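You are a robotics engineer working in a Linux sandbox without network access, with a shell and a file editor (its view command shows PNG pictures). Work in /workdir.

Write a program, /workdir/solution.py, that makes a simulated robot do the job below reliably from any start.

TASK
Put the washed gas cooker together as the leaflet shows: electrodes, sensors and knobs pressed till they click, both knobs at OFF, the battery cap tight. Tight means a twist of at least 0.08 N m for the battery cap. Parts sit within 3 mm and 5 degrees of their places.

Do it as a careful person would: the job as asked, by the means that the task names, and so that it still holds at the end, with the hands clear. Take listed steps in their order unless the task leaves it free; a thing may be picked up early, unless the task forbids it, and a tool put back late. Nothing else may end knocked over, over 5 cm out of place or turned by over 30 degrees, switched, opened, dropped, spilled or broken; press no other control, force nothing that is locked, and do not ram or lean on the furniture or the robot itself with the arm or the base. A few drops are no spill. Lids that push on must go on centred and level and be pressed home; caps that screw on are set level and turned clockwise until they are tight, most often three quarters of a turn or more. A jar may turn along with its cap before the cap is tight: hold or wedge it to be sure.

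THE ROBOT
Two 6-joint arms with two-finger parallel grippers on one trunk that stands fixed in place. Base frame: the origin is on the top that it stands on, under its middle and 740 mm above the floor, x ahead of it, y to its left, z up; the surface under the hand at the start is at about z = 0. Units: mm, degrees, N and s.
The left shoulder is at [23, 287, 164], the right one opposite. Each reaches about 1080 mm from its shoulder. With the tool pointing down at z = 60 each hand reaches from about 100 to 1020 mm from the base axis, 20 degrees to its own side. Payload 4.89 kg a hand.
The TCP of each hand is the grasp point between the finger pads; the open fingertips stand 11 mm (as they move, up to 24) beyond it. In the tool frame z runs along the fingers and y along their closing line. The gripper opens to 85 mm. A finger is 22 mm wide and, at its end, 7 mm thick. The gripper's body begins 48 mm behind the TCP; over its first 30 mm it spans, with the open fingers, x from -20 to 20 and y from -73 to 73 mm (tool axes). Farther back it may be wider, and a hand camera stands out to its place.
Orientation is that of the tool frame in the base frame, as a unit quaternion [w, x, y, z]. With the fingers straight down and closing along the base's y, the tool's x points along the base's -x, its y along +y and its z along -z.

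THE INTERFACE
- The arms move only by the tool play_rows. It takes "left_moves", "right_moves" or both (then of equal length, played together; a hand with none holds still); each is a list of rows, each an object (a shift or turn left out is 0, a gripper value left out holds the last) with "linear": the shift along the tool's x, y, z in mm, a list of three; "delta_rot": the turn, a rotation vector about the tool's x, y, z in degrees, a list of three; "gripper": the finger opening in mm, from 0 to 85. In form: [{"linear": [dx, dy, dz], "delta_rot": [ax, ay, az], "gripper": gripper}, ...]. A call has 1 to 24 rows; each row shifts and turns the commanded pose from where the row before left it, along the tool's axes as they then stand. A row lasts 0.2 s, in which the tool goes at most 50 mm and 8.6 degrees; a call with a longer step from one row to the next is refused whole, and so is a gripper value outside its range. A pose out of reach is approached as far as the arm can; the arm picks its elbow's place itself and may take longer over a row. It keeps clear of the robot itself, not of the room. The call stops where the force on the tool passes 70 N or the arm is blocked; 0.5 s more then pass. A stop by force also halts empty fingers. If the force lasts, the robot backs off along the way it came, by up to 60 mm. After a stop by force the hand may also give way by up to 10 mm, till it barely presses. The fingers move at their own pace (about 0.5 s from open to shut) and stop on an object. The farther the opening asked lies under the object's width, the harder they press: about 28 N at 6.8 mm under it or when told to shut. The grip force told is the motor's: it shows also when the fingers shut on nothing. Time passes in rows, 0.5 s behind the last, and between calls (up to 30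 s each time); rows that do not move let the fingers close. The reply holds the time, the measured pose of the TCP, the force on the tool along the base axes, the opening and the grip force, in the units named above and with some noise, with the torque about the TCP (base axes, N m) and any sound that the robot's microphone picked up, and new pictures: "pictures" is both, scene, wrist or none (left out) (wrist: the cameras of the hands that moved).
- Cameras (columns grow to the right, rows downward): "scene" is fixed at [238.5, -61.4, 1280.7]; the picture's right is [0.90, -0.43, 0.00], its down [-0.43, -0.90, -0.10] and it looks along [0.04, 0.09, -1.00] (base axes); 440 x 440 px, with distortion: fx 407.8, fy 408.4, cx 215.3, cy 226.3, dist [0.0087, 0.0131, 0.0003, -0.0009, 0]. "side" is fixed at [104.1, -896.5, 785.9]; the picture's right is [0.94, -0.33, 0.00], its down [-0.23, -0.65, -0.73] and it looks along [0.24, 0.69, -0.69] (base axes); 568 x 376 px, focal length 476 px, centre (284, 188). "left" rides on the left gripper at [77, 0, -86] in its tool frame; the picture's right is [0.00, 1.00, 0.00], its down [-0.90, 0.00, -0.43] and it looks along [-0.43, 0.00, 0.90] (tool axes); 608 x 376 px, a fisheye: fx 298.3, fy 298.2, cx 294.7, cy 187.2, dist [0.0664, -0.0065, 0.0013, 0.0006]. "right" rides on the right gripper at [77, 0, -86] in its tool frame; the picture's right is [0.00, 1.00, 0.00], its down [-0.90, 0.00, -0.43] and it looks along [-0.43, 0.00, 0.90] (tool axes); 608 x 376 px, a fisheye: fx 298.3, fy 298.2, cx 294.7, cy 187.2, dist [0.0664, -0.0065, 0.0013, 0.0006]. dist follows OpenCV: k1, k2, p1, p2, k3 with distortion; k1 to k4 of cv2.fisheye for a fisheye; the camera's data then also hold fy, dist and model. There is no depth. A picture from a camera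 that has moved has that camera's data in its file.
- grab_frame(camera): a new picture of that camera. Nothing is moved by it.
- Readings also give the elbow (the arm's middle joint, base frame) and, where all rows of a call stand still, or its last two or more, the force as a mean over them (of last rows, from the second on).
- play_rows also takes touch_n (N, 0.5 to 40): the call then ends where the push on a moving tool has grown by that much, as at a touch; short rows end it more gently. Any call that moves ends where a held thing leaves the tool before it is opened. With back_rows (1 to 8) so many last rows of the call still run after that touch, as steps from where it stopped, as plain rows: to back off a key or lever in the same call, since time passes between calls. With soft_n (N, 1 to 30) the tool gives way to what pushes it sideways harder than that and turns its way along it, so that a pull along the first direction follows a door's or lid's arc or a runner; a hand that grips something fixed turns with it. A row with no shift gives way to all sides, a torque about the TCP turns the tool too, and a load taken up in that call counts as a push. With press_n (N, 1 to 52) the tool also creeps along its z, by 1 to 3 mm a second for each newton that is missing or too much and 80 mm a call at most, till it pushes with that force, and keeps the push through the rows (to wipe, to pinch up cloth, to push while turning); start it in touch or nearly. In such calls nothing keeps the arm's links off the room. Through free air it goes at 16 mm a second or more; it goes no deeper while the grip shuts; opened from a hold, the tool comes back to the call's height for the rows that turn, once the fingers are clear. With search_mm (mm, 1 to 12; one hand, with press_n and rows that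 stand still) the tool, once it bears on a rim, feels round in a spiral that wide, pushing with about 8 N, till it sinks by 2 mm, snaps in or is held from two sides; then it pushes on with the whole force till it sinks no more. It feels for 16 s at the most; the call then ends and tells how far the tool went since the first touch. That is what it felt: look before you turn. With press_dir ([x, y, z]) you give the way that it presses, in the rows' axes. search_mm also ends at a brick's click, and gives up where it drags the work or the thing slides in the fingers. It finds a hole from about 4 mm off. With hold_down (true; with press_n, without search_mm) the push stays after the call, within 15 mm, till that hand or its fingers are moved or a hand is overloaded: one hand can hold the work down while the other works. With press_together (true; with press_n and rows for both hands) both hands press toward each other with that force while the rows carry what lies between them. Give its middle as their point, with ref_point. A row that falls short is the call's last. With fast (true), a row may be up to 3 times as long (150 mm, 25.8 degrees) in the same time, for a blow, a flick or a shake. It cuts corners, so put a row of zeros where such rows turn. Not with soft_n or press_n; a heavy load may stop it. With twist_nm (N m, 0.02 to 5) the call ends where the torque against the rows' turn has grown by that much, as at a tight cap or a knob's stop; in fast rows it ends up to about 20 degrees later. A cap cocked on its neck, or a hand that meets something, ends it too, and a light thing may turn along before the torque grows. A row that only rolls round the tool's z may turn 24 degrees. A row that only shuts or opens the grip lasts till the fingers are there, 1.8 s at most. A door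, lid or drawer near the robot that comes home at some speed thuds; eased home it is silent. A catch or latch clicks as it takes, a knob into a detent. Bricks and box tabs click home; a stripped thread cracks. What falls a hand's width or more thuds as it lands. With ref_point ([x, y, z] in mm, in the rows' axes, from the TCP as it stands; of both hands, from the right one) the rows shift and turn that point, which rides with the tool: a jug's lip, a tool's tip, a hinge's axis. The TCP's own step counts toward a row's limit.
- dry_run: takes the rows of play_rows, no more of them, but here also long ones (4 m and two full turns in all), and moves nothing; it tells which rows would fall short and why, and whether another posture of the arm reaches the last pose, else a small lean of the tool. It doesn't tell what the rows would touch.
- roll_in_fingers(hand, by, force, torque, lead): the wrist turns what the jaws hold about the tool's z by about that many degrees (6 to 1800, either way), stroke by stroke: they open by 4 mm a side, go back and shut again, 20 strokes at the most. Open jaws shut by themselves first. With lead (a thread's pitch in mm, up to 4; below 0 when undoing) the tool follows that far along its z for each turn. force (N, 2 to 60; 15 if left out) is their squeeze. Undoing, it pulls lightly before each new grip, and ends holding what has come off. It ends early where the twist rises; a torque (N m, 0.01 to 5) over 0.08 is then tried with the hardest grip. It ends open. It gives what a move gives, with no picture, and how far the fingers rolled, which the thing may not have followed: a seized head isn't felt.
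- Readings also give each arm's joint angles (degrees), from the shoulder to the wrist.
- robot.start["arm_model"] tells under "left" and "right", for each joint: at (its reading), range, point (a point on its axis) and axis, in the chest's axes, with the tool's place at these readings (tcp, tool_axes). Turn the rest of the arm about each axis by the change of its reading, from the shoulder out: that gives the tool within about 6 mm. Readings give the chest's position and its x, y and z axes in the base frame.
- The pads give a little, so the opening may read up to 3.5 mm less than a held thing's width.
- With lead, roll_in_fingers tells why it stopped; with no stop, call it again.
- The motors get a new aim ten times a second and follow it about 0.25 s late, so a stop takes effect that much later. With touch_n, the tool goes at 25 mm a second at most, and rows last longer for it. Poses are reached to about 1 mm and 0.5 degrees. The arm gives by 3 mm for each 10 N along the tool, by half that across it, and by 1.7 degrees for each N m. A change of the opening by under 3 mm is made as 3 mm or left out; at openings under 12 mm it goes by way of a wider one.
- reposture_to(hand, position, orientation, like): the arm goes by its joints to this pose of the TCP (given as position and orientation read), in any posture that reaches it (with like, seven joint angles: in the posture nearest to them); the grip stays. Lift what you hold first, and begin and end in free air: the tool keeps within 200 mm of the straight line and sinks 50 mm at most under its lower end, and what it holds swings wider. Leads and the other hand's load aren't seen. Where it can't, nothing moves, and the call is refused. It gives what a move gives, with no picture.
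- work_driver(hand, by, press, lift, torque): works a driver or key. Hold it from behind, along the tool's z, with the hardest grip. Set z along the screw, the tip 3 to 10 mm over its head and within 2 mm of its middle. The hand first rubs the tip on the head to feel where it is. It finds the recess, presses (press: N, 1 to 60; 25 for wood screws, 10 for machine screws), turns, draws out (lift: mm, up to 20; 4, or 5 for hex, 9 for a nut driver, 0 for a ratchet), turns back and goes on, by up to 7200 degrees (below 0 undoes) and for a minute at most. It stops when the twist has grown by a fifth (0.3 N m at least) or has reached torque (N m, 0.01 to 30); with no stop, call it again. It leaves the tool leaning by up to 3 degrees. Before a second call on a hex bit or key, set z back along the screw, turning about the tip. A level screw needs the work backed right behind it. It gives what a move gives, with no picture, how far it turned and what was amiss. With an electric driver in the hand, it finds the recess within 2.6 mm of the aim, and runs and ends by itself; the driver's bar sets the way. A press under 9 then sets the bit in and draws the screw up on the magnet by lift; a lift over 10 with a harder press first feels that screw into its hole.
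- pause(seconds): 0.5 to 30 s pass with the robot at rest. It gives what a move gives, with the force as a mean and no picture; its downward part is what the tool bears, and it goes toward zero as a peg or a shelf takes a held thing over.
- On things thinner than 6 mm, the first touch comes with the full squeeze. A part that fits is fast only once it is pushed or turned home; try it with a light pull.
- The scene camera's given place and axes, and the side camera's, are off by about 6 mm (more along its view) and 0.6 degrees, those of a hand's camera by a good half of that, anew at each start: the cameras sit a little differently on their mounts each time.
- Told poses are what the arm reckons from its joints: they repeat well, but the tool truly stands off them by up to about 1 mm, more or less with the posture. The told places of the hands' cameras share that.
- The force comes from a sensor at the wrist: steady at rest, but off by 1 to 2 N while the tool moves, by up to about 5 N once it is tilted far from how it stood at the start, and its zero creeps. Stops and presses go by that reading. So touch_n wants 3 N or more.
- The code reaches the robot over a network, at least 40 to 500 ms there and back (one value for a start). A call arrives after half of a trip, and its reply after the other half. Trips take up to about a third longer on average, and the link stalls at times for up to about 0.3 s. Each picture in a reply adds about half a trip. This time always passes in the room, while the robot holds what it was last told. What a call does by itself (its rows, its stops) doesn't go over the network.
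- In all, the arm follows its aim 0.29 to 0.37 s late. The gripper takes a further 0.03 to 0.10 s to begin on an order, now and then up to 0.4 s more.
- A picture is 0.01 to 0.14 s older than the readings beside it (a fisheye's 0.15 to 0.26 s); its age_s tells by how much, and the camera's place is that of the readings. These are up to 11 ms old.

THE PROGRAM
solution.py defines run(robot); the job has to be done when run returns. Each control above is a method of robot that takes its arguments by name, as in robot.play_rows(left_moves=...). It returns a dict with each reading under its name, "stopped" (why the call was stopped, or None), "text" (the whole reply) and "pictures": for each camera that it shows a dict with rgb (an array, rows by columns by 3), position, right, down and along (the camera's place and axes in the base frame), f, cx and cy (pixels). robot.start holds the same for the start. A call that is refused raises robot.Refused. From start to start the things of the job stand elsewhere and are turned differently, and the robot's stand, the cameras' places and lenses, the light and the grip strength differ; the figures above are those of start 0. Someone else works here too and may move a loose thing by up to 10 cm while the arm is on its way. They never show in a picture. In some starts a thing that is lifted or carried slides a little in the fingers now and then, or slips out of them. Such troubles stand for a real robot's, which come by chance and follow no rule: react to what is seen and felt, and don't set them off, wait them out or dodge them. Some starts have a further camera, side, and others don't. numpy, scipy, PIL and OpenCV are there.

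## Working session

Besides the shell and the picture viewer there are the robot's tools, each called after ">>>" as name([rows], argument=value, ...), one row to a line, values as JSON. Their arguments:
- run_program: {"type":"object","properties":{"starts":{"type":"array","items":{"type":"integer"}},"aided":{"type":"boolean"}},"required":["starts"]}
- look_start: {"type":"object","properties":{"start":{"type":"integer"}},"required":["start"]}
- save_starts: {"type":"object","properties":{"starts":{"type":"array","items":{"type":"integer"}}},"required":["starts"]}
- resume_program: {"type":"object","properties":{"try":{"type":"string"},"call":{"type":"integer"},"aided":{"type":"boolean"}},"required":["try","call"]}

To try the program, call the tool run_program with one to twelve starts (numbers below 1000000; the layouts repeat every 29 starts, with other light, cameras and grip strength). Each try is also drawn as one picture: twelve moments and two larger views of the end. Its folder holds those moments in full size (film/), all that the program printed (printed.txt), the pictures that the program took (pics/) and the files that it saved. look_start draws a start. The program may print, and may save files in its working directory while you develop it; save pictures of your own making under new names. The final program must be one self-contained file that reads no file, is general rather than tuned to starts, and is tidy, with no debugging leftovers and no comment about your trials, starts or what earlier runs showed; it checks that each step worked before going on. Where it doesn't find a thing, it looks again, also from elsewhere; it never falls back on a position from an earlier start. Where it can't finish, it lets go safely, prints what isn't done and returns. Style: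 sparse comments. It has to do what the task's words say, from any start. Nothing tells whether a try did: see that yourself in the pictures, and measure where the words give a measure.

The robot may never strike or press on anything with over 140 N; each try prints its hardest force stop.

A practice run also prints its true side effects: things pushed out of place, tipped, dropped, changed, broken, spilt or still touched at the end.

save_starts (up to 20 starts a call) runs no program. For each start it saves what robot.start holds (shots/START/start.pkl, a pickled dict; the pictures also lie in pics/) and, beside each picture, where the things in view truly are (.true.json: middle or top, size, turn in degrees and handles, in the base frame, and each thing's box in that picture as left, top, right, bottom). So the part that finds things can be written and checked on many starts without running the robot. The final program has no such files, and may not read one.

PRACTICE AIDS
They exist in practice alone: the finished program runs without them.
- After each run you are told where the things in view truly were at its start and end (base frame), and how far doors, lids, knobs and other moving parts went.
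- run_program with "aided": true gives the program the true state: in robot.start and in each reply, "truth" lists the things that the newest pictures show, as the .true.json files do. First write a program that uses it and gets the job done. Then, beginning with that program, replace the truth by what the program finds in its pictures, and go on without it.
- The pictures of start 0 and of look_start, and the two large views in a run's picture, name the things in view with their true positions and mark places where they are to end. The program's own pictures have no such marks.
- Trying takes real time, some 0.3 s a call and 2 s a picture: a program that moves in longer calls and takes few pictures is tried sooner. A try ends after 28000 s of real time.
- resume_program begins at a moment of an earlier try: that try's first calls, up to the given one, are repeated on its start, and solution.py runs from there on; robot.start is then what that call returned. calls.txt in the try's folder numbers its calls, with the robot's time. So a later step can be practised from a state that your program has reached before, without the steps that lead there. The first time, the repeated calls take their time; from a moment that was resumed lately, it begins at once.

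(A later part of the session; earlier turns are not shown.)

```bash
cd /workdir; cat src/hh_track.py src/i_plan.py
```

```text
# ---------------------------------------------------------------- parts that have gone astray

class Tracker(Scout):
    """Finds a part again that was moved or has fallen, and may lie any way up, on the table or on the cooker."""
    LEAD, FALLEN = 0.15, 0.33
    fruitless = 0

    def seek_again(self, thing):
        bench = self.bench
        if bench.over_cooker(thing.middle) or thing.perched:
            return self.hunt(thing)
        lacking = bench.missing().count(thing.kind)
        bench.things.remove(thing)
        self.search(thing.middle)
        if bench.missing().count(thing.kind) > lacking:
            self.examine(thing.kind, thing.middle)

    def hunt(self, thing, keep=False):
        self.bench.things.remove(thing)
        if not self.examine(thing.kind, thing.middle):
            self.bench.add(thing) if keep else self.comb(thing.kind, thing.middle, 330)

    def search_everywhere(self, kind):
        self.search()
        if not any(thing.kind is kind for thing in self.bench.loose):
            self.fruitless += not self.comb(kind, self.bench.cooker[:3, 3], 1500)

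    def comb(self, kind, centre, radius):
        """Looks over the table round a point, then closely at whatever may be the part, and at the cooker."""
        bench, cells, views = self.bench, self.table_cells(), []
        cells = cells[norm((cells - centre)[:, :2]) < radius]
        wanted = np.ones(len(cells))
        for hand in sorted(bench.ready_hands, key=lambda hand: hand.parked):
            views += self.look_over(hand, cells, wanted, 200, 3)
        bench.robot.note_hunt(self, 'comb', kind, centre, len(views))  #D
        tiles = np.unique(((cells - centre)[:, :2] / 240).round(), axis=0) * 240 + centre[:2]
        leads = [lead for tile in tiles for lead in self.fallen(kind, views, tile, on_cooker=False)[:1]]
        leads = sorted((lead for lead in leads if lead.score > self.LEAD), key=lambda lead: -lead.score)
        halves = [apply(bench.cooker, burner.centre * Y) for burner in BURNERS]
        spots = [lead.middle for lead in leads[:3]] + [half for half in halves if norm(half - centre) < radius]
        return any(self.examine(kind, spot) for spot in spots)

    def examine(self, kind, spot):
        """Looks at a spot from all sides; tells whether the part lies about there."""
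        for _ in range(2):
            views = self.look_round(spot)
            self.bench.robot.note_hunt(self, 'examine', kind, spot, len(views))  #D
            found = self.fallen(kind, views, spot[:2])
            if not found or found[0].score < self.LEAD or norm((found[0].middle - spot)[:2]) < 70:
                break
            spot = found[0].middle
        if found and found[0].score > self.FALLEN:
            self.bench.add(found[0])
            return True
        return False

    def look_round(self, spot):
        bench, views = self.bench, []
        height = 185 if bench.over_cooker(spot, 60) else 150
        for hand in sorted(bench.ready_hands, key=lambda hand: hand.parked):
            for side in heading_of(hand.arm.base - spot) + np.array([-135, -45, 45, 135]) if len(views) < 3 else ():
                options = bench.reachable(hand, [
                    shift(*(spot + compass(side) * away + compass(side + twist) * 77)[:2], height + rise)
                    @ facing(side + twist) for rise in (0, 45, 90) for away in (100, 55, 10)
                    for twist in (180, 150, 210, 115, 245)])
                with suppress(Trouble):
                    bench.park(hand.other)
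                    views += [bench.travel(hand, T, 85, look=True) for T, _ in options[:1]]
        return views

    def unexplained(self, view):
        """The view without the edges of all that is known to be there."""
        bench, view = self.bench, view.without()
        for T, edges in [(bench.cooker, cooker_edges)] + [(thing.pose, thing.edges) for thing in bench.things]:
            rows = moved(T, edges(apply(inverse(T), view.eye)))
            ends = [view.project(rows[:, :3] + half * rows[:, 3:]) for half in (-2.5, 2.5)]
            cv2.polylines(view.free, np.stack(ends, 1).round().astype(np.int32), False, 0, 3)
        return view

    def fallen(self, kind, views, spot, on_cooker=True):
        """Guesses at where the part lies round a spot, the best first."""
        bench, found, reach = self.bench, [], 130 + kind.shape.radius + 10
        views = [view for view in views if norm(view.eye[:2] - spot) < 400]
        plate = apply(bench.cooker, PLATE_RIM[:, :3])
        for view in views:
            view.wood = tone_of(view.without(apply(bench.cooker, BODY)), self.table_cells())
        views = [self.unexplained(view) for view in views]
        for floor, heights in ((0, (0, 8, 16)), (PLATE_HEIGHT, (0, 6, 14, 22, 32, 40)))[:1 + on_cooker]:
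            def allowed(xy):
                return (np.abs(xy - spot).max(-1) < 130) & (bench.over_cooker(xy) == bool(floor))

            some = views if floor else [view.without(plate) for view in views]
            search = Search(some, spot - reach, spot + reach, floor + np.arange(2, 170, 4))
            if some and allowed(search.charts[2].xy).any():
                restings = [shift(z=floor + z) @ T for z in heights for T in kind.tumblings()]
                poses = search.candidates(kind, restings, allowed, 6)
                poses += [bench.cooker @ seat.pose for seat in bench.seats if floor and seat.kind is kind and not seat.thing]
                found += [self.weigh(Thing(kind, T), some, floor) for T in poses]
        found.sort(key=lambda thing: -thing.score)
        for t in found[:3]: print('  fallen?', np.round(t.middle), 'tilt', round(tilt_of(t.pose)), round(t.score, 2), getattr(t, 'why', ''))  #D
        return found

    def weigh(self, thing, views, floor):
        """Fits a part in all six degrees of freedom, either way up, and scores it."""
        kind, views = thing.kind, best_views(thing, views, 4, 0.15)
        centre, loose = shift(z=kind.shape.height / 2), (3, 3, 3, 12, 12, 0.001 if kind.round else 10)
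        if len(views) < 2:
            return replace(thing, score=0)

        def fitted(T, spans):
            def pose_of(x):
                return T @ centre @ frame(x[:3], x[3:]) @ inverse(centre)

            x, met, seen = fit(views, kind.edges, pose_of, np.zeros(6), loose, spans)
            return pose_of(x), met, seen

        results = []
        for start in kind.alikes(fitted(thing.pose, (7, 5, 4, 3))[0]):
            T, met, seen = fitted(start, (4, 3, 2, 1.5, 1.5))
            guess, lowest = Thing(kind, T), apply(T, kind.corners())[:, 2].min() - floor
            colours = [colour_match(kind, T, view, view.wood) for view in views]
            guess.score = met * min(seen / 0.5, 1) ** 0.5 * (0.15 + 0.85 * max(colours)) ** 0.4
            guess.score *= 1 if lowest > -3 or floor else 0.3
            stem = np.mean([stem_contrast(view, T) for view in views]) if kind in PINS and guess.lying else 0
            guess.why = np.round([met, seen, max(colours), lowest, stem], 2)  #D
            results.append((guess.score * (0.9 if guess.overturned else 1) + stem, guess))
        guess = max(results, key=lambda result: result[0])[1]
        guess.why = guess.why, np.round([r[0] for r in results], 2)  #D
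        guess.pose = self.at_rest(guess, floor)
        if kind is KNOB and tilt_of(guess.pose) < 30:
            guess.pose = line_up_knob(views[0], guess.pose)[0]
        return guess

    @staticmethod
    def at_rest(thing, floor):
        """The pose set level if it is nearly so, and down on the floor if it nearly touches it."""
        kind, axis = thing.kind, thing.pose[:3, 2]
        tilt = tilt_of(thing.pose)
        tilt = next((level for level in (0, 90, 180) if abs(tilt - level) < 5), tilt)
        spin = turn(Z, 180) if kind.round else np.eye(4)
        T = turn(Z, heading_of(axis)) @ turn(Y, tilt) @ spin
        if not kind.round:
            T = T @ turn(Z, heading_of((inverse(T) @ thing.pose)[:3, 0]))
        T = shift(*thing.middle) @ T @ shift(z=-kind.shape.height / 2)
        lowest = apply(T, kind.corners())[:, 2].min() - floor
        return shift(z=-lowest) @ T if abs(lowest) < 2.5 else T


# ---------------------------------------------------------------- choosing a grip

@dataclass
class Plan:
    """A hand takes a thing from the pose start to the pose end: to its seat if direct, else to a spot on the table."""
    thing: Thing
    hand: Hand
    hold: Hold
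    start: np.ndarray
    end: np.ndarray
    cost: float
    direct: bool = True

    def adopt(self):
        """A round thing is planned for in turned poses; this hands the turn over to the hold."""
        twist = inverse(self.thing.pose) @ self.start
        self.hold, self.start, self.end = self.hold.turned(twist), self.thing.pose, self.end @ inverse(twist)
        return self


class Planner:
    def __init__(self, bench):
        self.bench = bench

    def options(self, kind, holds):
        """Each hold for each hand, with a long or a short approach, and its cost; the cheapest first."""
        options = [(hold.cost + cost + 4 * (not hand.other.parked), replace(hold, back=back), hand) for hold in holds
                   for back, cost in ((kind.look_back, 0), (22, 12)) for hand in self.bench.ready_hands]
        return sorted(options, key=lambda option: option[0])

    def ease(self, hand, thing, hold, poses):
        """A cost for gripping the thing at each pose, with the ways there and back: infinite without room."""
        costs, ways = np.full(len(poses), np.inf), {}
        for i, T in enumerate(np.array(poses) @ hold.pose):
            stops = T, T @ shift(z=-18), T @ shift(z=-hold.back), shift(z=50) @ T
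            way = list(itertools.takewhile(lambda q: q is not None, map(hand.arm.joints, stops)))
            if len(way) == 4 and np.ptp(way, axis=0).max() < 60:
                ways[i] = way
        if ways:
            Q, room = np.array(list(ways.values())), self.bench.room(hand, thing, other_parked=True)
            balls = np.vstack([hand_balls(hold.width), hand_balls(hold.opening)[4:]])
            clear = arm_clearance(hand.arm, Q.reshape(-1, 6), balls, room, landing=True).reshape(-1, 4).min(1)
            roll = np.abs(Q[:, 0, 5])
            strain = roll / 70 + np.maximum(roll - 155, 0) / 2 + np.abs(Q[:, 0, 1]) / 30
            costs[list(ways)] = np.where(clear > 0.8, 40 / np.clip(clear, 0.8, 14) + strain, np.inf)
        return costs

    def direct(self, thing, goal, starts=None, start_costs=0):
        """The easiest way to take a thing, where it is or from one of the starts, to its goal. May be None."""
        kind, best = thing.kind, None
        starts = thing.turned() if starts is None else starts
        ends = [goal @ turn(Z, a) for a in kind.turns]
        for cost, hold, hand in self.options(kind, kind.holds(Thing(kind, starts[0]))):
            if best and cost + 6 > best.cost:
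                break
            picks = self.ease(hand, thing, hold, starts) + start_costs
            if cost + picks.min() + 3 >= (best.cost if best else np.inf):
                continue
            places = self.ease(hand, thing, hold, ends)
            keyed = kind is KNOB and len(starts) == len(ends)
            i, j = [np.argmin(picks + places)] * 2 if keyed else (np.argmin(picks), np.argmin(places))
            cost += picks[i] + places[j]
            if cost < (best.cost if best else np.inf):
                best = Plan(thing, hand, hold, starts[i], ends[j], cost)
        return best

    def free_spots(self, thing, near):
        """Places on the table with room round them (x, y, z, cost), the best first."""
        bench = self.bench
        grid = np.array(list(itertools.product(range(130, 700, 20), range(-520, 521, 20), [0])), float)
        grid[:, 1] += bench.cooker[1, 3]
        room = bench.room(bench.hands[0], thing, floor=-np.inf)
        room.balls = np.vstack([MAST] + [hand.arm.column + [0, 0, 0, 90] for hand in bench.hands])
        probes = np.column_stack([grid[:, :2], np.ones(len(grid)), 0 * grid[:, 0]])[:, None]
        room_left = room.clearance(probes, landing=True) - max(thing.kind.shape.radius, 17)
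        costs, spots = norm(grid - near) / 60 + np.maximum(45 - room_left, 0) / 2, []
        for i in np.argsort(costs):
            if len(spots) < 18 and room_left[i] > 12 and all(norm(grid[i] - spot[:3]) > 70 for spot in spots):
                spots.append(np.r_[grid[i], costs[i]])
        return np.reshape(spots, (-1, 4))

    def landings(self, plan, spots, tilt=0):
        """The poses in which the plan's hand can set its thing down on the spots, and their costs."""
        kind = plan.thing.kind
        rests = [LYING] if plan.thing.lying else [shift()]
        if tilt:
            fingers = plan.hold.pose[:3, 2]
            rests = [turn(Y, tilt) @ turn(Z, a - heading_of(fingers)) for a in (0, 180)]
        poses = np.array([upright(*spot[:3], yaw) @ kind.laid(rest)
                          for spot in spots for rest in rests for yaw in range(0, 360, 30)]).reshape(-1, 4, 4)
        costs = self.ease(plan.hand, plan.thing, plan.hold.carrying, shift(z=2.5) @ poses)
        costs += np.repeat(spots[:, 3], 12 * len(rests))
        return poses[costs < np.inf], costs[costs < np.inf]

    def somewhere(self, plan):
        """A pose on the table for a thing that the hand has to get rid of."""
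        spots = self.free_spots(plan.thing, plan.hand.pose[:3, 3])
        for tilt in (0, 30, 60, 90, 180):
            poses, costs = self.landings(plan, spots, tilt)
            if len(poses):
                return poses[costs.argmin()]
        return plan.start

    def picks(self, thing, goal, holds, count):
        """The easiest ways to grip a thing."""
        picks, starts = [], thing.turned()
        for cost, hold, hand in self.options(thing.kind, holds):
            if len(picks) >= count and cost + 3 > picks[count - 1].cost:
                break
            costs = self.ease(hand, thing, hold, starts) + cost
            if costs.min() < np.inf:
                picks.append(Plan(thing, hand, hold, starts[costs.argmin()], goal, costs.min(), direct=False))
                picks.sort(key=lambda plan: plan.cost)
        return picks[:count]

    def by_way_of_table(self, thing, goal):
        """A way to move a thing to a spot on the table from which it can be taken to its goal. May be None."""
        spots = self.free_spots(thing, (thing.middle + goal[:3, 3]) / 2)
        picks = self.picks(thing, goal, thing.kind.shifting_holds(thing), 5)
        for plan, some in itertools.product(picks, (spots[:6], spots[6:])):
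            poses, costs = self.landings(plan, some)
            onward = len(poses) and self.direct(thing, goal, poses, costs)
            if onward:
                return replace(plan, end=onward.start, cost=plan.cost + onward.cost)
        return None

    def turning_over(self, thing):
        """A way to stand an overturned thing on its edge, leaning so that it falls right way up. May be None."""
        spots = self.free_spots(thing, thing.middle)[:8]
        picks = self.picks(thing, None, thing.kind.shifting_holds(thing), 40)
        for tilt, plan in itertools.product((50, 62, 72, 90, 180), picks):
            poses, costs = self.landings(plan, spots, tilt)
            if len(poses) and (tilt < 180 or thing.pose[2, 3] > thing.kind.shape.height + 5):
                return replace(plan, end=poses[costs.argmin()])
        return None
```

```bash
cd /workdir; cat src/j_job.py dev/spy.py
```

```text
# ---------------------------------------------------------------- the job

class Job:
    def __init__(self, robot):
        self.bench = Bench(robot)
        self.scout, self.tracker, self.planner = Scout(self.bench), Tracker(self.bench), Planner(self.bench)
        self.plan = None

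    def assemble(self):
        self.scout.get_bearings()
        for seat in self.bench.seats:
            self.fill(seat)

    def fill(self, seat):
        for attempt in range(24):
            self.bench.robot.mark(self, seat, attempt)  #D
            try:
                self.recover()
                if self.confirm(seat):
                    return
                self.plan = self.choose(seat)
                if self.look_closely():
                    self.take()
                    self.put(seat) if self.plan.direct else self.set_down()
            except (Trouble, self.bench.robot.Refused) as trouble:
                print(f'{seat.kind.name}: {trouble}')
            if self.tracker.fruitless >= 2:
                break
        raise Trouble(f'the {seat.kind.name} could not be fitted')

    def confirm(self, seat):
        """Whether a part sits in the seat as it should; one that has not clicked yet is pushed home first."""
        goal = self.bench.cooker @ seat.pose
        for thing in self.bench.loose:
            if thing.kind is seat.kind and thing.sits_at(goal):
                if thing.kind.clicks and not thing.fast and not thing.pushed:
                    self.push_home(thing)
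                if thing.fast or not (thing.kind.clicks or thing.kind is BATTERY_CAP):
                    thing.pose, thing.seated, seat.thing = goal, True, thing
                    return True
        return False

    def leave(self):
        """Puts down what the hands hold and takes them out of the way."""
        with suppress(Trouble, self.bench.robot.Refused):
            self.recover()
        for hand in self.bench.hands if self.bench.cooker is not None else ():
            with suppress(Trouble, self.bench.robot.Refused):
                self.bench.park(hand)

    def choose(self, seat):
        """Plans for the handiest part of the seat's kind; one that has strayed onto the cooker comes first."""
        bench, planner = self.bench, self.planner
        goal = bench.cooker @ seat.pose
        things = [thing for thing in bench.loose if thing.kind is seat.kind]
        if not things:
            self.tracker.search_everywhere(seat.kind)
            raise Trouble('it had to be sought')
        things = [thing for thing in things if bench.over_cooker(thing.middle)] or things
        right_way_up = [thing for thing in things if not thing.overturned]
        plans = list(filter(None, (planner.direct(thing, goal) for thing in right_way_up if not thing.perched)))
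        if all(plan.cost > 36 for plan in plans):
            plans += filter(None, (planner.by_way_of_table(thing, goal) for thing in right_way_up))
        plans = plans or list(filter(None, map(planner.turning_over, things)))
        if not plans:
            self.tracker.hunt(things[0])
            raise Trouble('there is no room to grip it')
        plan = min(plans, key=lambda plan: plan.cost + 12 * (not plan.direct)).adopt()
        print('  plan', 'direct' if plan.direct else 'shift', plan.hand.side, np.round(plan.thing.middle), 'tilt', round(tilt_of(plan.thing.pose)), round(plan.hold.cost, 1), round(plan.hold.width), plan.hold.back, np.round(rotvec_of(plan.start @ plan.hold.pose)), round(plan.cost, 1), np.round(plan.end[:3, 3]), round(tilt_of(plan.end)))  #D
        return plan

    def recover(self):
        """Empties the hands after a step that failed."""
        for hand in self.bench.hands:
            thing = hand.held
            if thing and hand.lost:
                thing.pose = hand.wake @ hand.in_hand
                hand.carry(None)
                print('  LOST at', np.round(thing.middle))  #D
                hand.straight(shift(z=np.clip(150 - hand.aim[2, 3], 1, 40)) @ hand.aim)
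                self.tracker.hunt(thing)
            elif thing:
                self.plan.end = self.planner.somewhere(self.plan)
                self.set_down()

    # ------------------------------------------------------------ taking a part

    def look_closely(self):
        """Measures where the part is and leaves the open hand before it; tells whether the plan still holds."""
        thing, hand, hold = self.plan.thing, self.plan.hand, self.plan.hold
        kind, back = thing.kind, hold.pose @ shift(z=-hold.back)
        self.bench.park(hand.other)
        view = thing.lying and self.scout.look_down_on(hand, thing.middle, thing.pose @ back)
        view = view or self.bench.travel(hand, thing.pose @ back, hold.opening, look=True)
        view = view if self.bench.over_cooker(thing.middle, 20) else self.scout.of_table(view)
        if thing.lying:
            T, met = self.scout.spot(thing, view)
        else:
            T, met, _ = refine([view], thing.edges, thing.pose, (3, 3, 0, 0, 0, 10 * (kind is PAN_SUPPORT)),
                               (8, 5, 3, 2, 1.5, 1.5))
        if kind is KNOB and self.plan.direct:
            T, seen = line_up_knob(view, T)
            print('  line', round(seen, 2))  #D
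            met *= seen > 0.4
        print('  look', np.round(T[:3, 3], 1), np.round(gap(T, thing.pose), 1), met and round(met, 2), np.round(judge.last[0], 2) if thing.lying else '', thing.doubted)  #D
        if (met or 0) > (0.3 if thing.lying else 0.4):
            thing.pose = T
        elif not thing.doubted:
            self.tracker.seek_again(thing)
            for other in self.bench.loose:
                other.doubted |= other.kind is kind and norm(other.middle - thing.middle) < 4
            return False
        if gap(thing.pose, self.plan.start)[1] > 15 or np.isinf(self.planner.ease(hand, thing, hold, [thing.pose])[0]):
            return False
        if thing.lying:
            self.bench.travel(hand, thing.pose @ back, hold.opening)
        return True

    def take(self):
        thing, hand, hold = self.plan.thing, self.plan.hand, self.plan.hold
        G = thing.pose @ hold.pose
        self.reach_down(G)
        hand.grip(0)
        print('  shut', np.round((inverse(G) @ hand.pose)[:3, 3], 1), hand.force, hand.width)  #D
        hand.carry(thing, shift(*-(inverse(G) @ hand.pose)[:3, 3] * [1, 0, 1]) @ inverse(hold.carrying.pose))
        if hand.lost:
            self.let_go()
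            self.tracker.seek_again(thing)
            raise Trouble('it is not in the hand')
        height, weight = hand.pose[2, 3], hand.force[2]
        hand.straight(shift(z=50) @ hand.aim, 5, touch_n=10)
        print('  lifted', hand.force, hand.width, round(hand.pose[2, 3] - height))  #D
        if hand.lost:
            raise Trouble('it slipped out of the fingers')
        thing.fast = hand.pose[2, 3] < height + 10 and hand.force[2] < weight - 5
        if thing.fast:
            self.let_go()
            raise Trouble('it holds fast where it is')

    def reach_down(self, G):
        thing, hand, hold = self.plan.thing, self.plan.hand, self.plan.hold
        G = G @ shift(*-np.array(hold.tuck))
        if thing.lying:
            hand.straight(shift(z=14) @ G, 12)
            hand.play(line(hand.aim, shift(z=-1 if thing.perched else -4) @ G, 1.2), touch_n=3)
        else:
            hand.straight(G @ shift(z=-min(thing.kind.shape.height + 8, 30, hold.back)))
            hand.play(line(hand.aim, G, 5), touch_n=5)
        print('  at', np.round((inverse(G) @ hand.pose)[:3, 3], 1), hand.force)  #D
        if gap(G, hand.pose)[0] > 4.5:
            hand.straight(G @ shift(z=-hold.back))
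            self.tracker.seek_again(thing)
            raise Trouble('the fingers met something')
        growth = fingertip(hold.width) - fingertip(hold.opening)
        if thing.lying and growth > 0.8:
            hand.play([hand.aim @ shift(z=-growth)])
        if any(hold.tuck):
            hand.straight(hand.aim @ shift(*hold.tuck), 2.5)

    def let_go(self, **options):
        hand, hold = self.plan.hand, self.plan.hold
        hand.carry(None)
        hand.grip(hold.carrying.opening)
        return hand.straight(hand.aim @ shift(z=-hold.back), **options)

    def check_hold(self, view):
        """Measures how the part sits in the fingers: it may have slid down in them."""
        hand, kind = self.plan.hand, self.plan.thing.kind
        if hand.lost:
            raise Trouble('it slipped out of the fingers')
        T = hand.pose @ hand.in_hand
        firm, met, _ = refine([view], kind.edges, T, (1.5, 0.5, 0.5, 0, 0, 0) if kind in PINS else (
            0.8, 0.8, 0.5, 0, 0, 2 * (kind is PAN_SUPPORT)))
        slid, met_slid = max((refine([view], kind.edges, shift(z=-drop) @ T, (0.5, 0.5, 1.5, 0, 0, 0))[:2]
                              for drop in (3, 6)), key=lambda found: found[1])
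        print('  in hand', np.round((inverse(T) @ firm)[:3, 3], 1), round(met, 2), 'slid', np.round((inverse(T) @ slid)[:3, 3], 1), round(met_slid, 2), hand.width)  #D
        if met_slid > met + 0.15 and slid[2, 3] < T[2, 3] - 1.5:
            firm, met = slid, met_slid
        if met > 0.4:
            hand.in_hand = inverse(hand.pose) @ firm

    def set_down(self):
        hand, thing = self.plan.hand, self.plan.thing
        P = self.plan.end @ inverse(hand.in_hand)
        self.bench.travel(hand, shift(z=45) @ P)
        if not hand.lost:
            hand.straight(shift(z=thing.kind.shape.radius * thing.lying + 10) @ P, 12)
            hand.play(line(hand.aim, shift(z=-3) @ P, 1.5), touch_n=3)
        print('  set down', np.round((hand.pose - P)[:3, 3], 1), hand.force, hand.width)  #D
        if hand.lost:
            raise Trouble('it slipped out of the fingers')
        was_askew = thing.perched and not thing.lying
        thing.pose, thing.doubted = self.plan.end, False
        self.let_go()
        if was_askew or thing.perched:
            self.tracker.hunt(thing)

    # ------------------------------------------------------------ fitting a part

    def local_cooker(self, view):
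        """The cooker's pose as this hand sees it from here; it may have shifted under a push."""
        bench = self.bench
        view = view.without(*[apply(t.pose, piece) for t in bench.things if t.seated for piece in t.kind.pieces()])
        C, met, seen = refine([view], cooker_edges, bench.cooker, (1, 1, 0.5, 0.05, 0.05, 0.2), (3, 2, 1.5, 1.5))
        print('  cooker', np.round((C - bench.cooker)[:3, 3], 1), np.round(rotvec_of(inverse(bench.cooker) @ C), 2), round(met, 2), round(seen, 2))  #D
        if met < 0.5:
            wide, better, _ = refine([view], cooker_edges, bench.cooker, (5, 5, 0, 0, 0, 2), (12, 8, 5, 3, 2, 1.5, 1.5))
            C = wide if better > met + 0.15 else C
        if gap(C, bench.cooker)[0] > 2.5:
            bench.move_cooker(upright(*C[:2, 3], bench.cooker[2, 3], heading_of(C[:3, 0])))
            print('  COOKER MOVED')  #D
        return C

    def put(self, seat):
        bench, hand, kind, thing = self.bench, self.plan.hand, seat.kind, self.plan.thing
        place = inverse(bench.cooker) @ self.plan.end
        for _ in range(3):
            view = bench.travel(hand, shift(z=kind.entry + 22) @ bench.cooker @ place @ inverse(hand.in_hand), look=True)
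            self.check_hold(view)
            C = self.local_cooker(view.without(*[apply(hand.pose @ hand.in_hand, piece) for piece in kind.pieces()]))
            if self.lower(C @ place):
                break
            hand.straight(shift(z=kind.entry + 15) @ hand.aim, 6)
        else:
            raise Trouble('it does not go home')
        thing.fast, thing.pushed = hand.clicked or kind is BATTERY_CAP, False
        view = hand.view(self.let_go(rest=2, pictures='wrist'))
        C = self.local_cooker(view)
        T, met, seen = refine([view], kind.edges, C @ place, (1, 1, 1, 2, 2, 3 * (kind is PAN_SUPPORT)))
        if kind is KNOB: T = line_up_knob(view, T)[0]  #D
        D = inverse(C @ place) @ T  #D
        print('  seated', np.round(D[:3, 3], 1), np.round(rotvec_of(D), 1), round(met, 2), round(seen, 2))  #D
        thing.pose = bench.cooker @ place
        if not thing.fast and (met < 0.4 or not Thing(kind, T).sits_at(C @ place)):
            self.tracker.hunt(thing, keep=True)

    def lower(self, goal):
        """Lowers the held part into its seat and presses it; tells whether it is in."""
        hand, kind = self.plan.hand, self.plan.thing.kind

        def short():
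            if hand.lost:
                raise Trouble('it slipped out of the fingers')
            return (hand.pose @ hand.in_hand)[2, 3] - goal[2, 3]

        def say(what): print('  ' + what, np.round((hand.pose @ hand.in_hand - goal)[:3, 3], 1), hand.force, hand.width, hand.clicked)  #D
        P = goal @ inverse(hand.in_hand)
        hand.exactly(shift(z=kind.entry + 4) @ P, step=10)
        hand.clicked = False
        hand.play(line(hand.aim, shift(z=-4) @ P, 2 if kind.entry < 20 else 4), touch_n=4)
        say('down')  #D
        if short() > 3 and kind in PINS:
            hand.press(kind.push, search_mm=4)
        else:
            hand.press(kind.push)
        say('pressed')  #D
        allowed = 8.5 if kind is BATTERY_CAP else 3
        if kind.clicks and hand.clicked:
            return True
        if kind in PINS:
            return short() < 5.5 and self.seen_at(goal)
        if short() > allowed:
            self.check_hold(hand.view())
        if short() > allowed:
            hand.press(max(kind.push, 9), search_mm=3)
            say('searched')  #D
        return short() < allowed and (kind is not BATTERY_CAP or self.screw())

    def seen_at(self, goal):
        """A pin may slide up in the fingers beside its hole, so the hand's height alone does not tell."""
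        hand, kind = self.plan.hand, self.plan.thing.kind
        T, met, _ = refine([hand.view()], kind.edges, shift(z=1) @ goal, (1, 1, 1, 2, 2, 0))
        print('  seen at', np.round((T - goal)[:3, 3], 1), round(met, 2))  #D
        return met > 0.35 and Thing(kind, T).sits_at(goal)

    def push_home(self, thing):
        """Presses on a part's top with the end of one of the shut fingers until it clicks."""
        thing.pushed = True
        top = shift(z=thing.kind.shape.height)
        holds = [Hold(top @ facing(0, lean) @ shift(y=3.5 * (thing.kind in PINS), z=-fingertip(0)), 0, 0, abs(lean))
                 for lean in (0, 8, -8)]
        for plan in self.planner.picks(thing, None, holds, 1):
            hand = plan.hand
            self.bench.park(hand.other)
            view = self.bench.travel(hand, shift(z=30) @ plan.start @ plan.hold.pose, 0, look=True)
            place = inverse(self.bench.cooker) @ plan.start @ plan.hold.pose
            P = self.local_cooker(view) @ place
            hand.exactly(shift(z=8) @ P, step=10)
            hand.clicked = False
            hand.play(line(hand.aim, shift(z=-4) @ P, 1.5), touch_n=4)
            print('  on top', np.round((hand.pose - P)[:3, 3], 1), hand.force)  #D
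            for force in (32, 45):
                if not hand.clicked:
                    hand.press(force)
                    print('  pushed', np.round((hand.pose - P)[:3, 3], 1), hand.force, hand.clicked)  #D
            thing.fast = hand.clicked
            hand.straight(shift(z=35) @ hand.pose, 12)

    def screw(self):
        """Turns the cap until it is tight; one that jams early sits askew, and is undone again."""
        hand, turned = self.plan.hand, 0
        for _ in range(6):
            reply = hand.roll(by=720, torque=0.18, lead=1.5)
            print('  rolled', np.round(hand.pose[2, 3], 1), reply.get('fingers rolled'), reply['stopped'])  #D
            turned += abs(reply['fingers rolled'])
            if reply['stopped'] and abs(reply['fingers rolled']) < 15:
                if turned > 270:
                    return True
                break
        hand.roll(by=-min(turned + 360, 1800), torque=0.6, lead=-1.5)
        hand.grip(0)
        return False


def run(robot):
    robot = Spy(robot)  #D
    job = Job(robot)
    robot.attach(job)  #D
    try:
        job.assemble()
    except (Trouble, robot.Refused) as trouble:
        left = [seat.kind.name for seat in job.bench.seats if not seat.thing]
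        print(f'Stopped, as {trouble}. Not fitted: {", ".join(left)}.')
    job.leave()
    robot.finish(job)  #D


import pickle as _pk, time as _time, builtins as _bi, os as _os, traceback as _tb
_dbg = None
def print(*a, **k):
    global _dbg
    if _dbg is None: _dbg = open('debug.txt', 'w')
    _bi.print(*a, **k, file=_dbg, flush=True)
np.set_printoptions(suppress=True, linewidth=200)
DROP = 0.4
CAP = 2300
def _state(job):
    b = job.bench
    return dict(cooker=b.cooker, span=b.span, things=[(t.kind.name, t.pose, t.score, t.seated, t.doubted, t.fast, t.pushed) for t in b.things],
                seats=[b.things.index(s.thing) if s.thing else None for s in b.seats],
                hands=[(h.mount, h.calibrated, h.aim, h.first_pose, b.things.index(h.held) if h.held else None, h.in_hand) for h in b.hands])
class _TimeUp(Exception): pass
class Spy:
    def __init__(s,robot):
        global _dbg
        _dbg = None
        s._r=robot;s.start=robot.start;s.Refused=robot.Refused;s.n=0;s.f=open('log.pkl','wb');s.g=open('states.pkl','wb');s.h=open('hunts.pkl','wb');s.t=0
        _pk.dump(('start',{},robot.start,''),s.f);s.tag='';s.t0=_time.time();s.retries=0;s.drops=0;s.skipped=[];s.real=0;s.here=0
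        s.rng=np.random.default_rng(int(abs(sum(robot.start['left_position']))*10+robot.start['pictures']['left']['rgb'].sum()))
    def attach(s,job):
        s.job=job;fill=job.fill;assemble=job.assemble
        def safe():
            try: assemble()
            except _TimeUp: _bi.print('TIME UP at',s.tag)
            except Trouble: raise
            except Exception: _bi.print(_tb.format_exc()[-900:])
        job.assemble=safe
        if not DROP: return
        def lenient(seat):
            i=job.bench.seats.index(seat);s.here=0
            if any(j in s.skipped for j in {8:[6],9:[7],10:[6,8],11:[7,9],17:[14],18:[15],19:[16]}.get(i,[])): return s.skipped.append(i)
            try: fill(seat)
            except Trouble as e: print('SKIP',e);s.skipped.append(i);job.tracker.fruitless=0
        job.fill=lenient
        def everywhere(kind): job.tracker.fruitless=2
        job.tracker.search_everywhere=everywhere
    def mark(s,job,seat,attempt):
        i=job.bench.seats.index(seat);s.tag=f'{i} {seat.kind.name}'
        if not any(t.kind is seat.kind and t.sits_at(job.bench.cooker@seat.pose) for t in job.bench.loose):
            print('==',s.tag,attempt,'#',s.n,s.t);s.retries+=attempt>0
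            _pk.dump((s.n,s.t,i,_state(job)),s.g);s.g.flush()
        if s.t>CAP: raise _TimeUp
        if DROP and attempt>11: raise Trouble('too many')
    def note_hunt(s,tr,what,kind,spot,count):
        print('  hunt',what,kind.name,np.round(spot),count,'#',s.n,'cpu',round(_time.process_time()))
        _pk.dump((s.n,what,kind.name,spot,count,_state(s.job)),s.h);s.h.flush()
    def finish(s,job):
        print('END',s.n,s.t,round(_time.time()-s.t0),round(_time.process_time()))
        _bi.print('seated',sum(bool(x.thing) for x in job.bench.seats),'retries',s.retries,'drops',s.real,s.drops,'skipped',s.skipped)
    def raw(s,name,kw):
        s.n+=1
        r=getattr(s._r,name)(**kw)
        _pk.dump((name,kw,r,s.tag),s.f);s.f.flush();s.t=r.get('time_s',s.t);s.last=r
        extra={k:v for k,v in r.items() if not k.startswith(('left_','right_','chest','text','pictures','time','stopped','truth','head pan','every row','stops so far')) and 'joints allow' not in k}
        if r['stopped'] or extra: print('   #%d'%s.n,name,{k:v for k,v in kw.items() if 'moves' not in k},str(r['stopped'])[:110],extra or '')
        return r
    def __getattr__(s,name):
        def call(**kw):
            h=next((h for h in s.job.bench.hands if h.held and h.side+'_moves' in kw),None)
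            if DROP and h and s.here<2 and not h.lost and not {'touch_n','press_n'}&set(kw) and len(kw[h.side+'_moves'])>=7 and s.rng.uniform()<DROP/(1+2*s.here):
                rows=[dict(r) for r in kw[h.side+'_moves']];k=s.rng.integers(2,len(rows));rows[k]['gripper']=float(min(85,h.width+12));s.drops+=1;s.here+=1
                print('  INJECT row',k,'of',len(rows))
                s.raw(name,{h.side+'_moves':rows[:k+2]})
                r=dict(s.raw(name,{h.side+'_moves':[{'gripper':0}]}));r['stopped']='the held thing left the tool'
                return r
            r=s.raw(name,kw);s.real+='left the tool' in str(r['stopped'])
            return r
        return call
```

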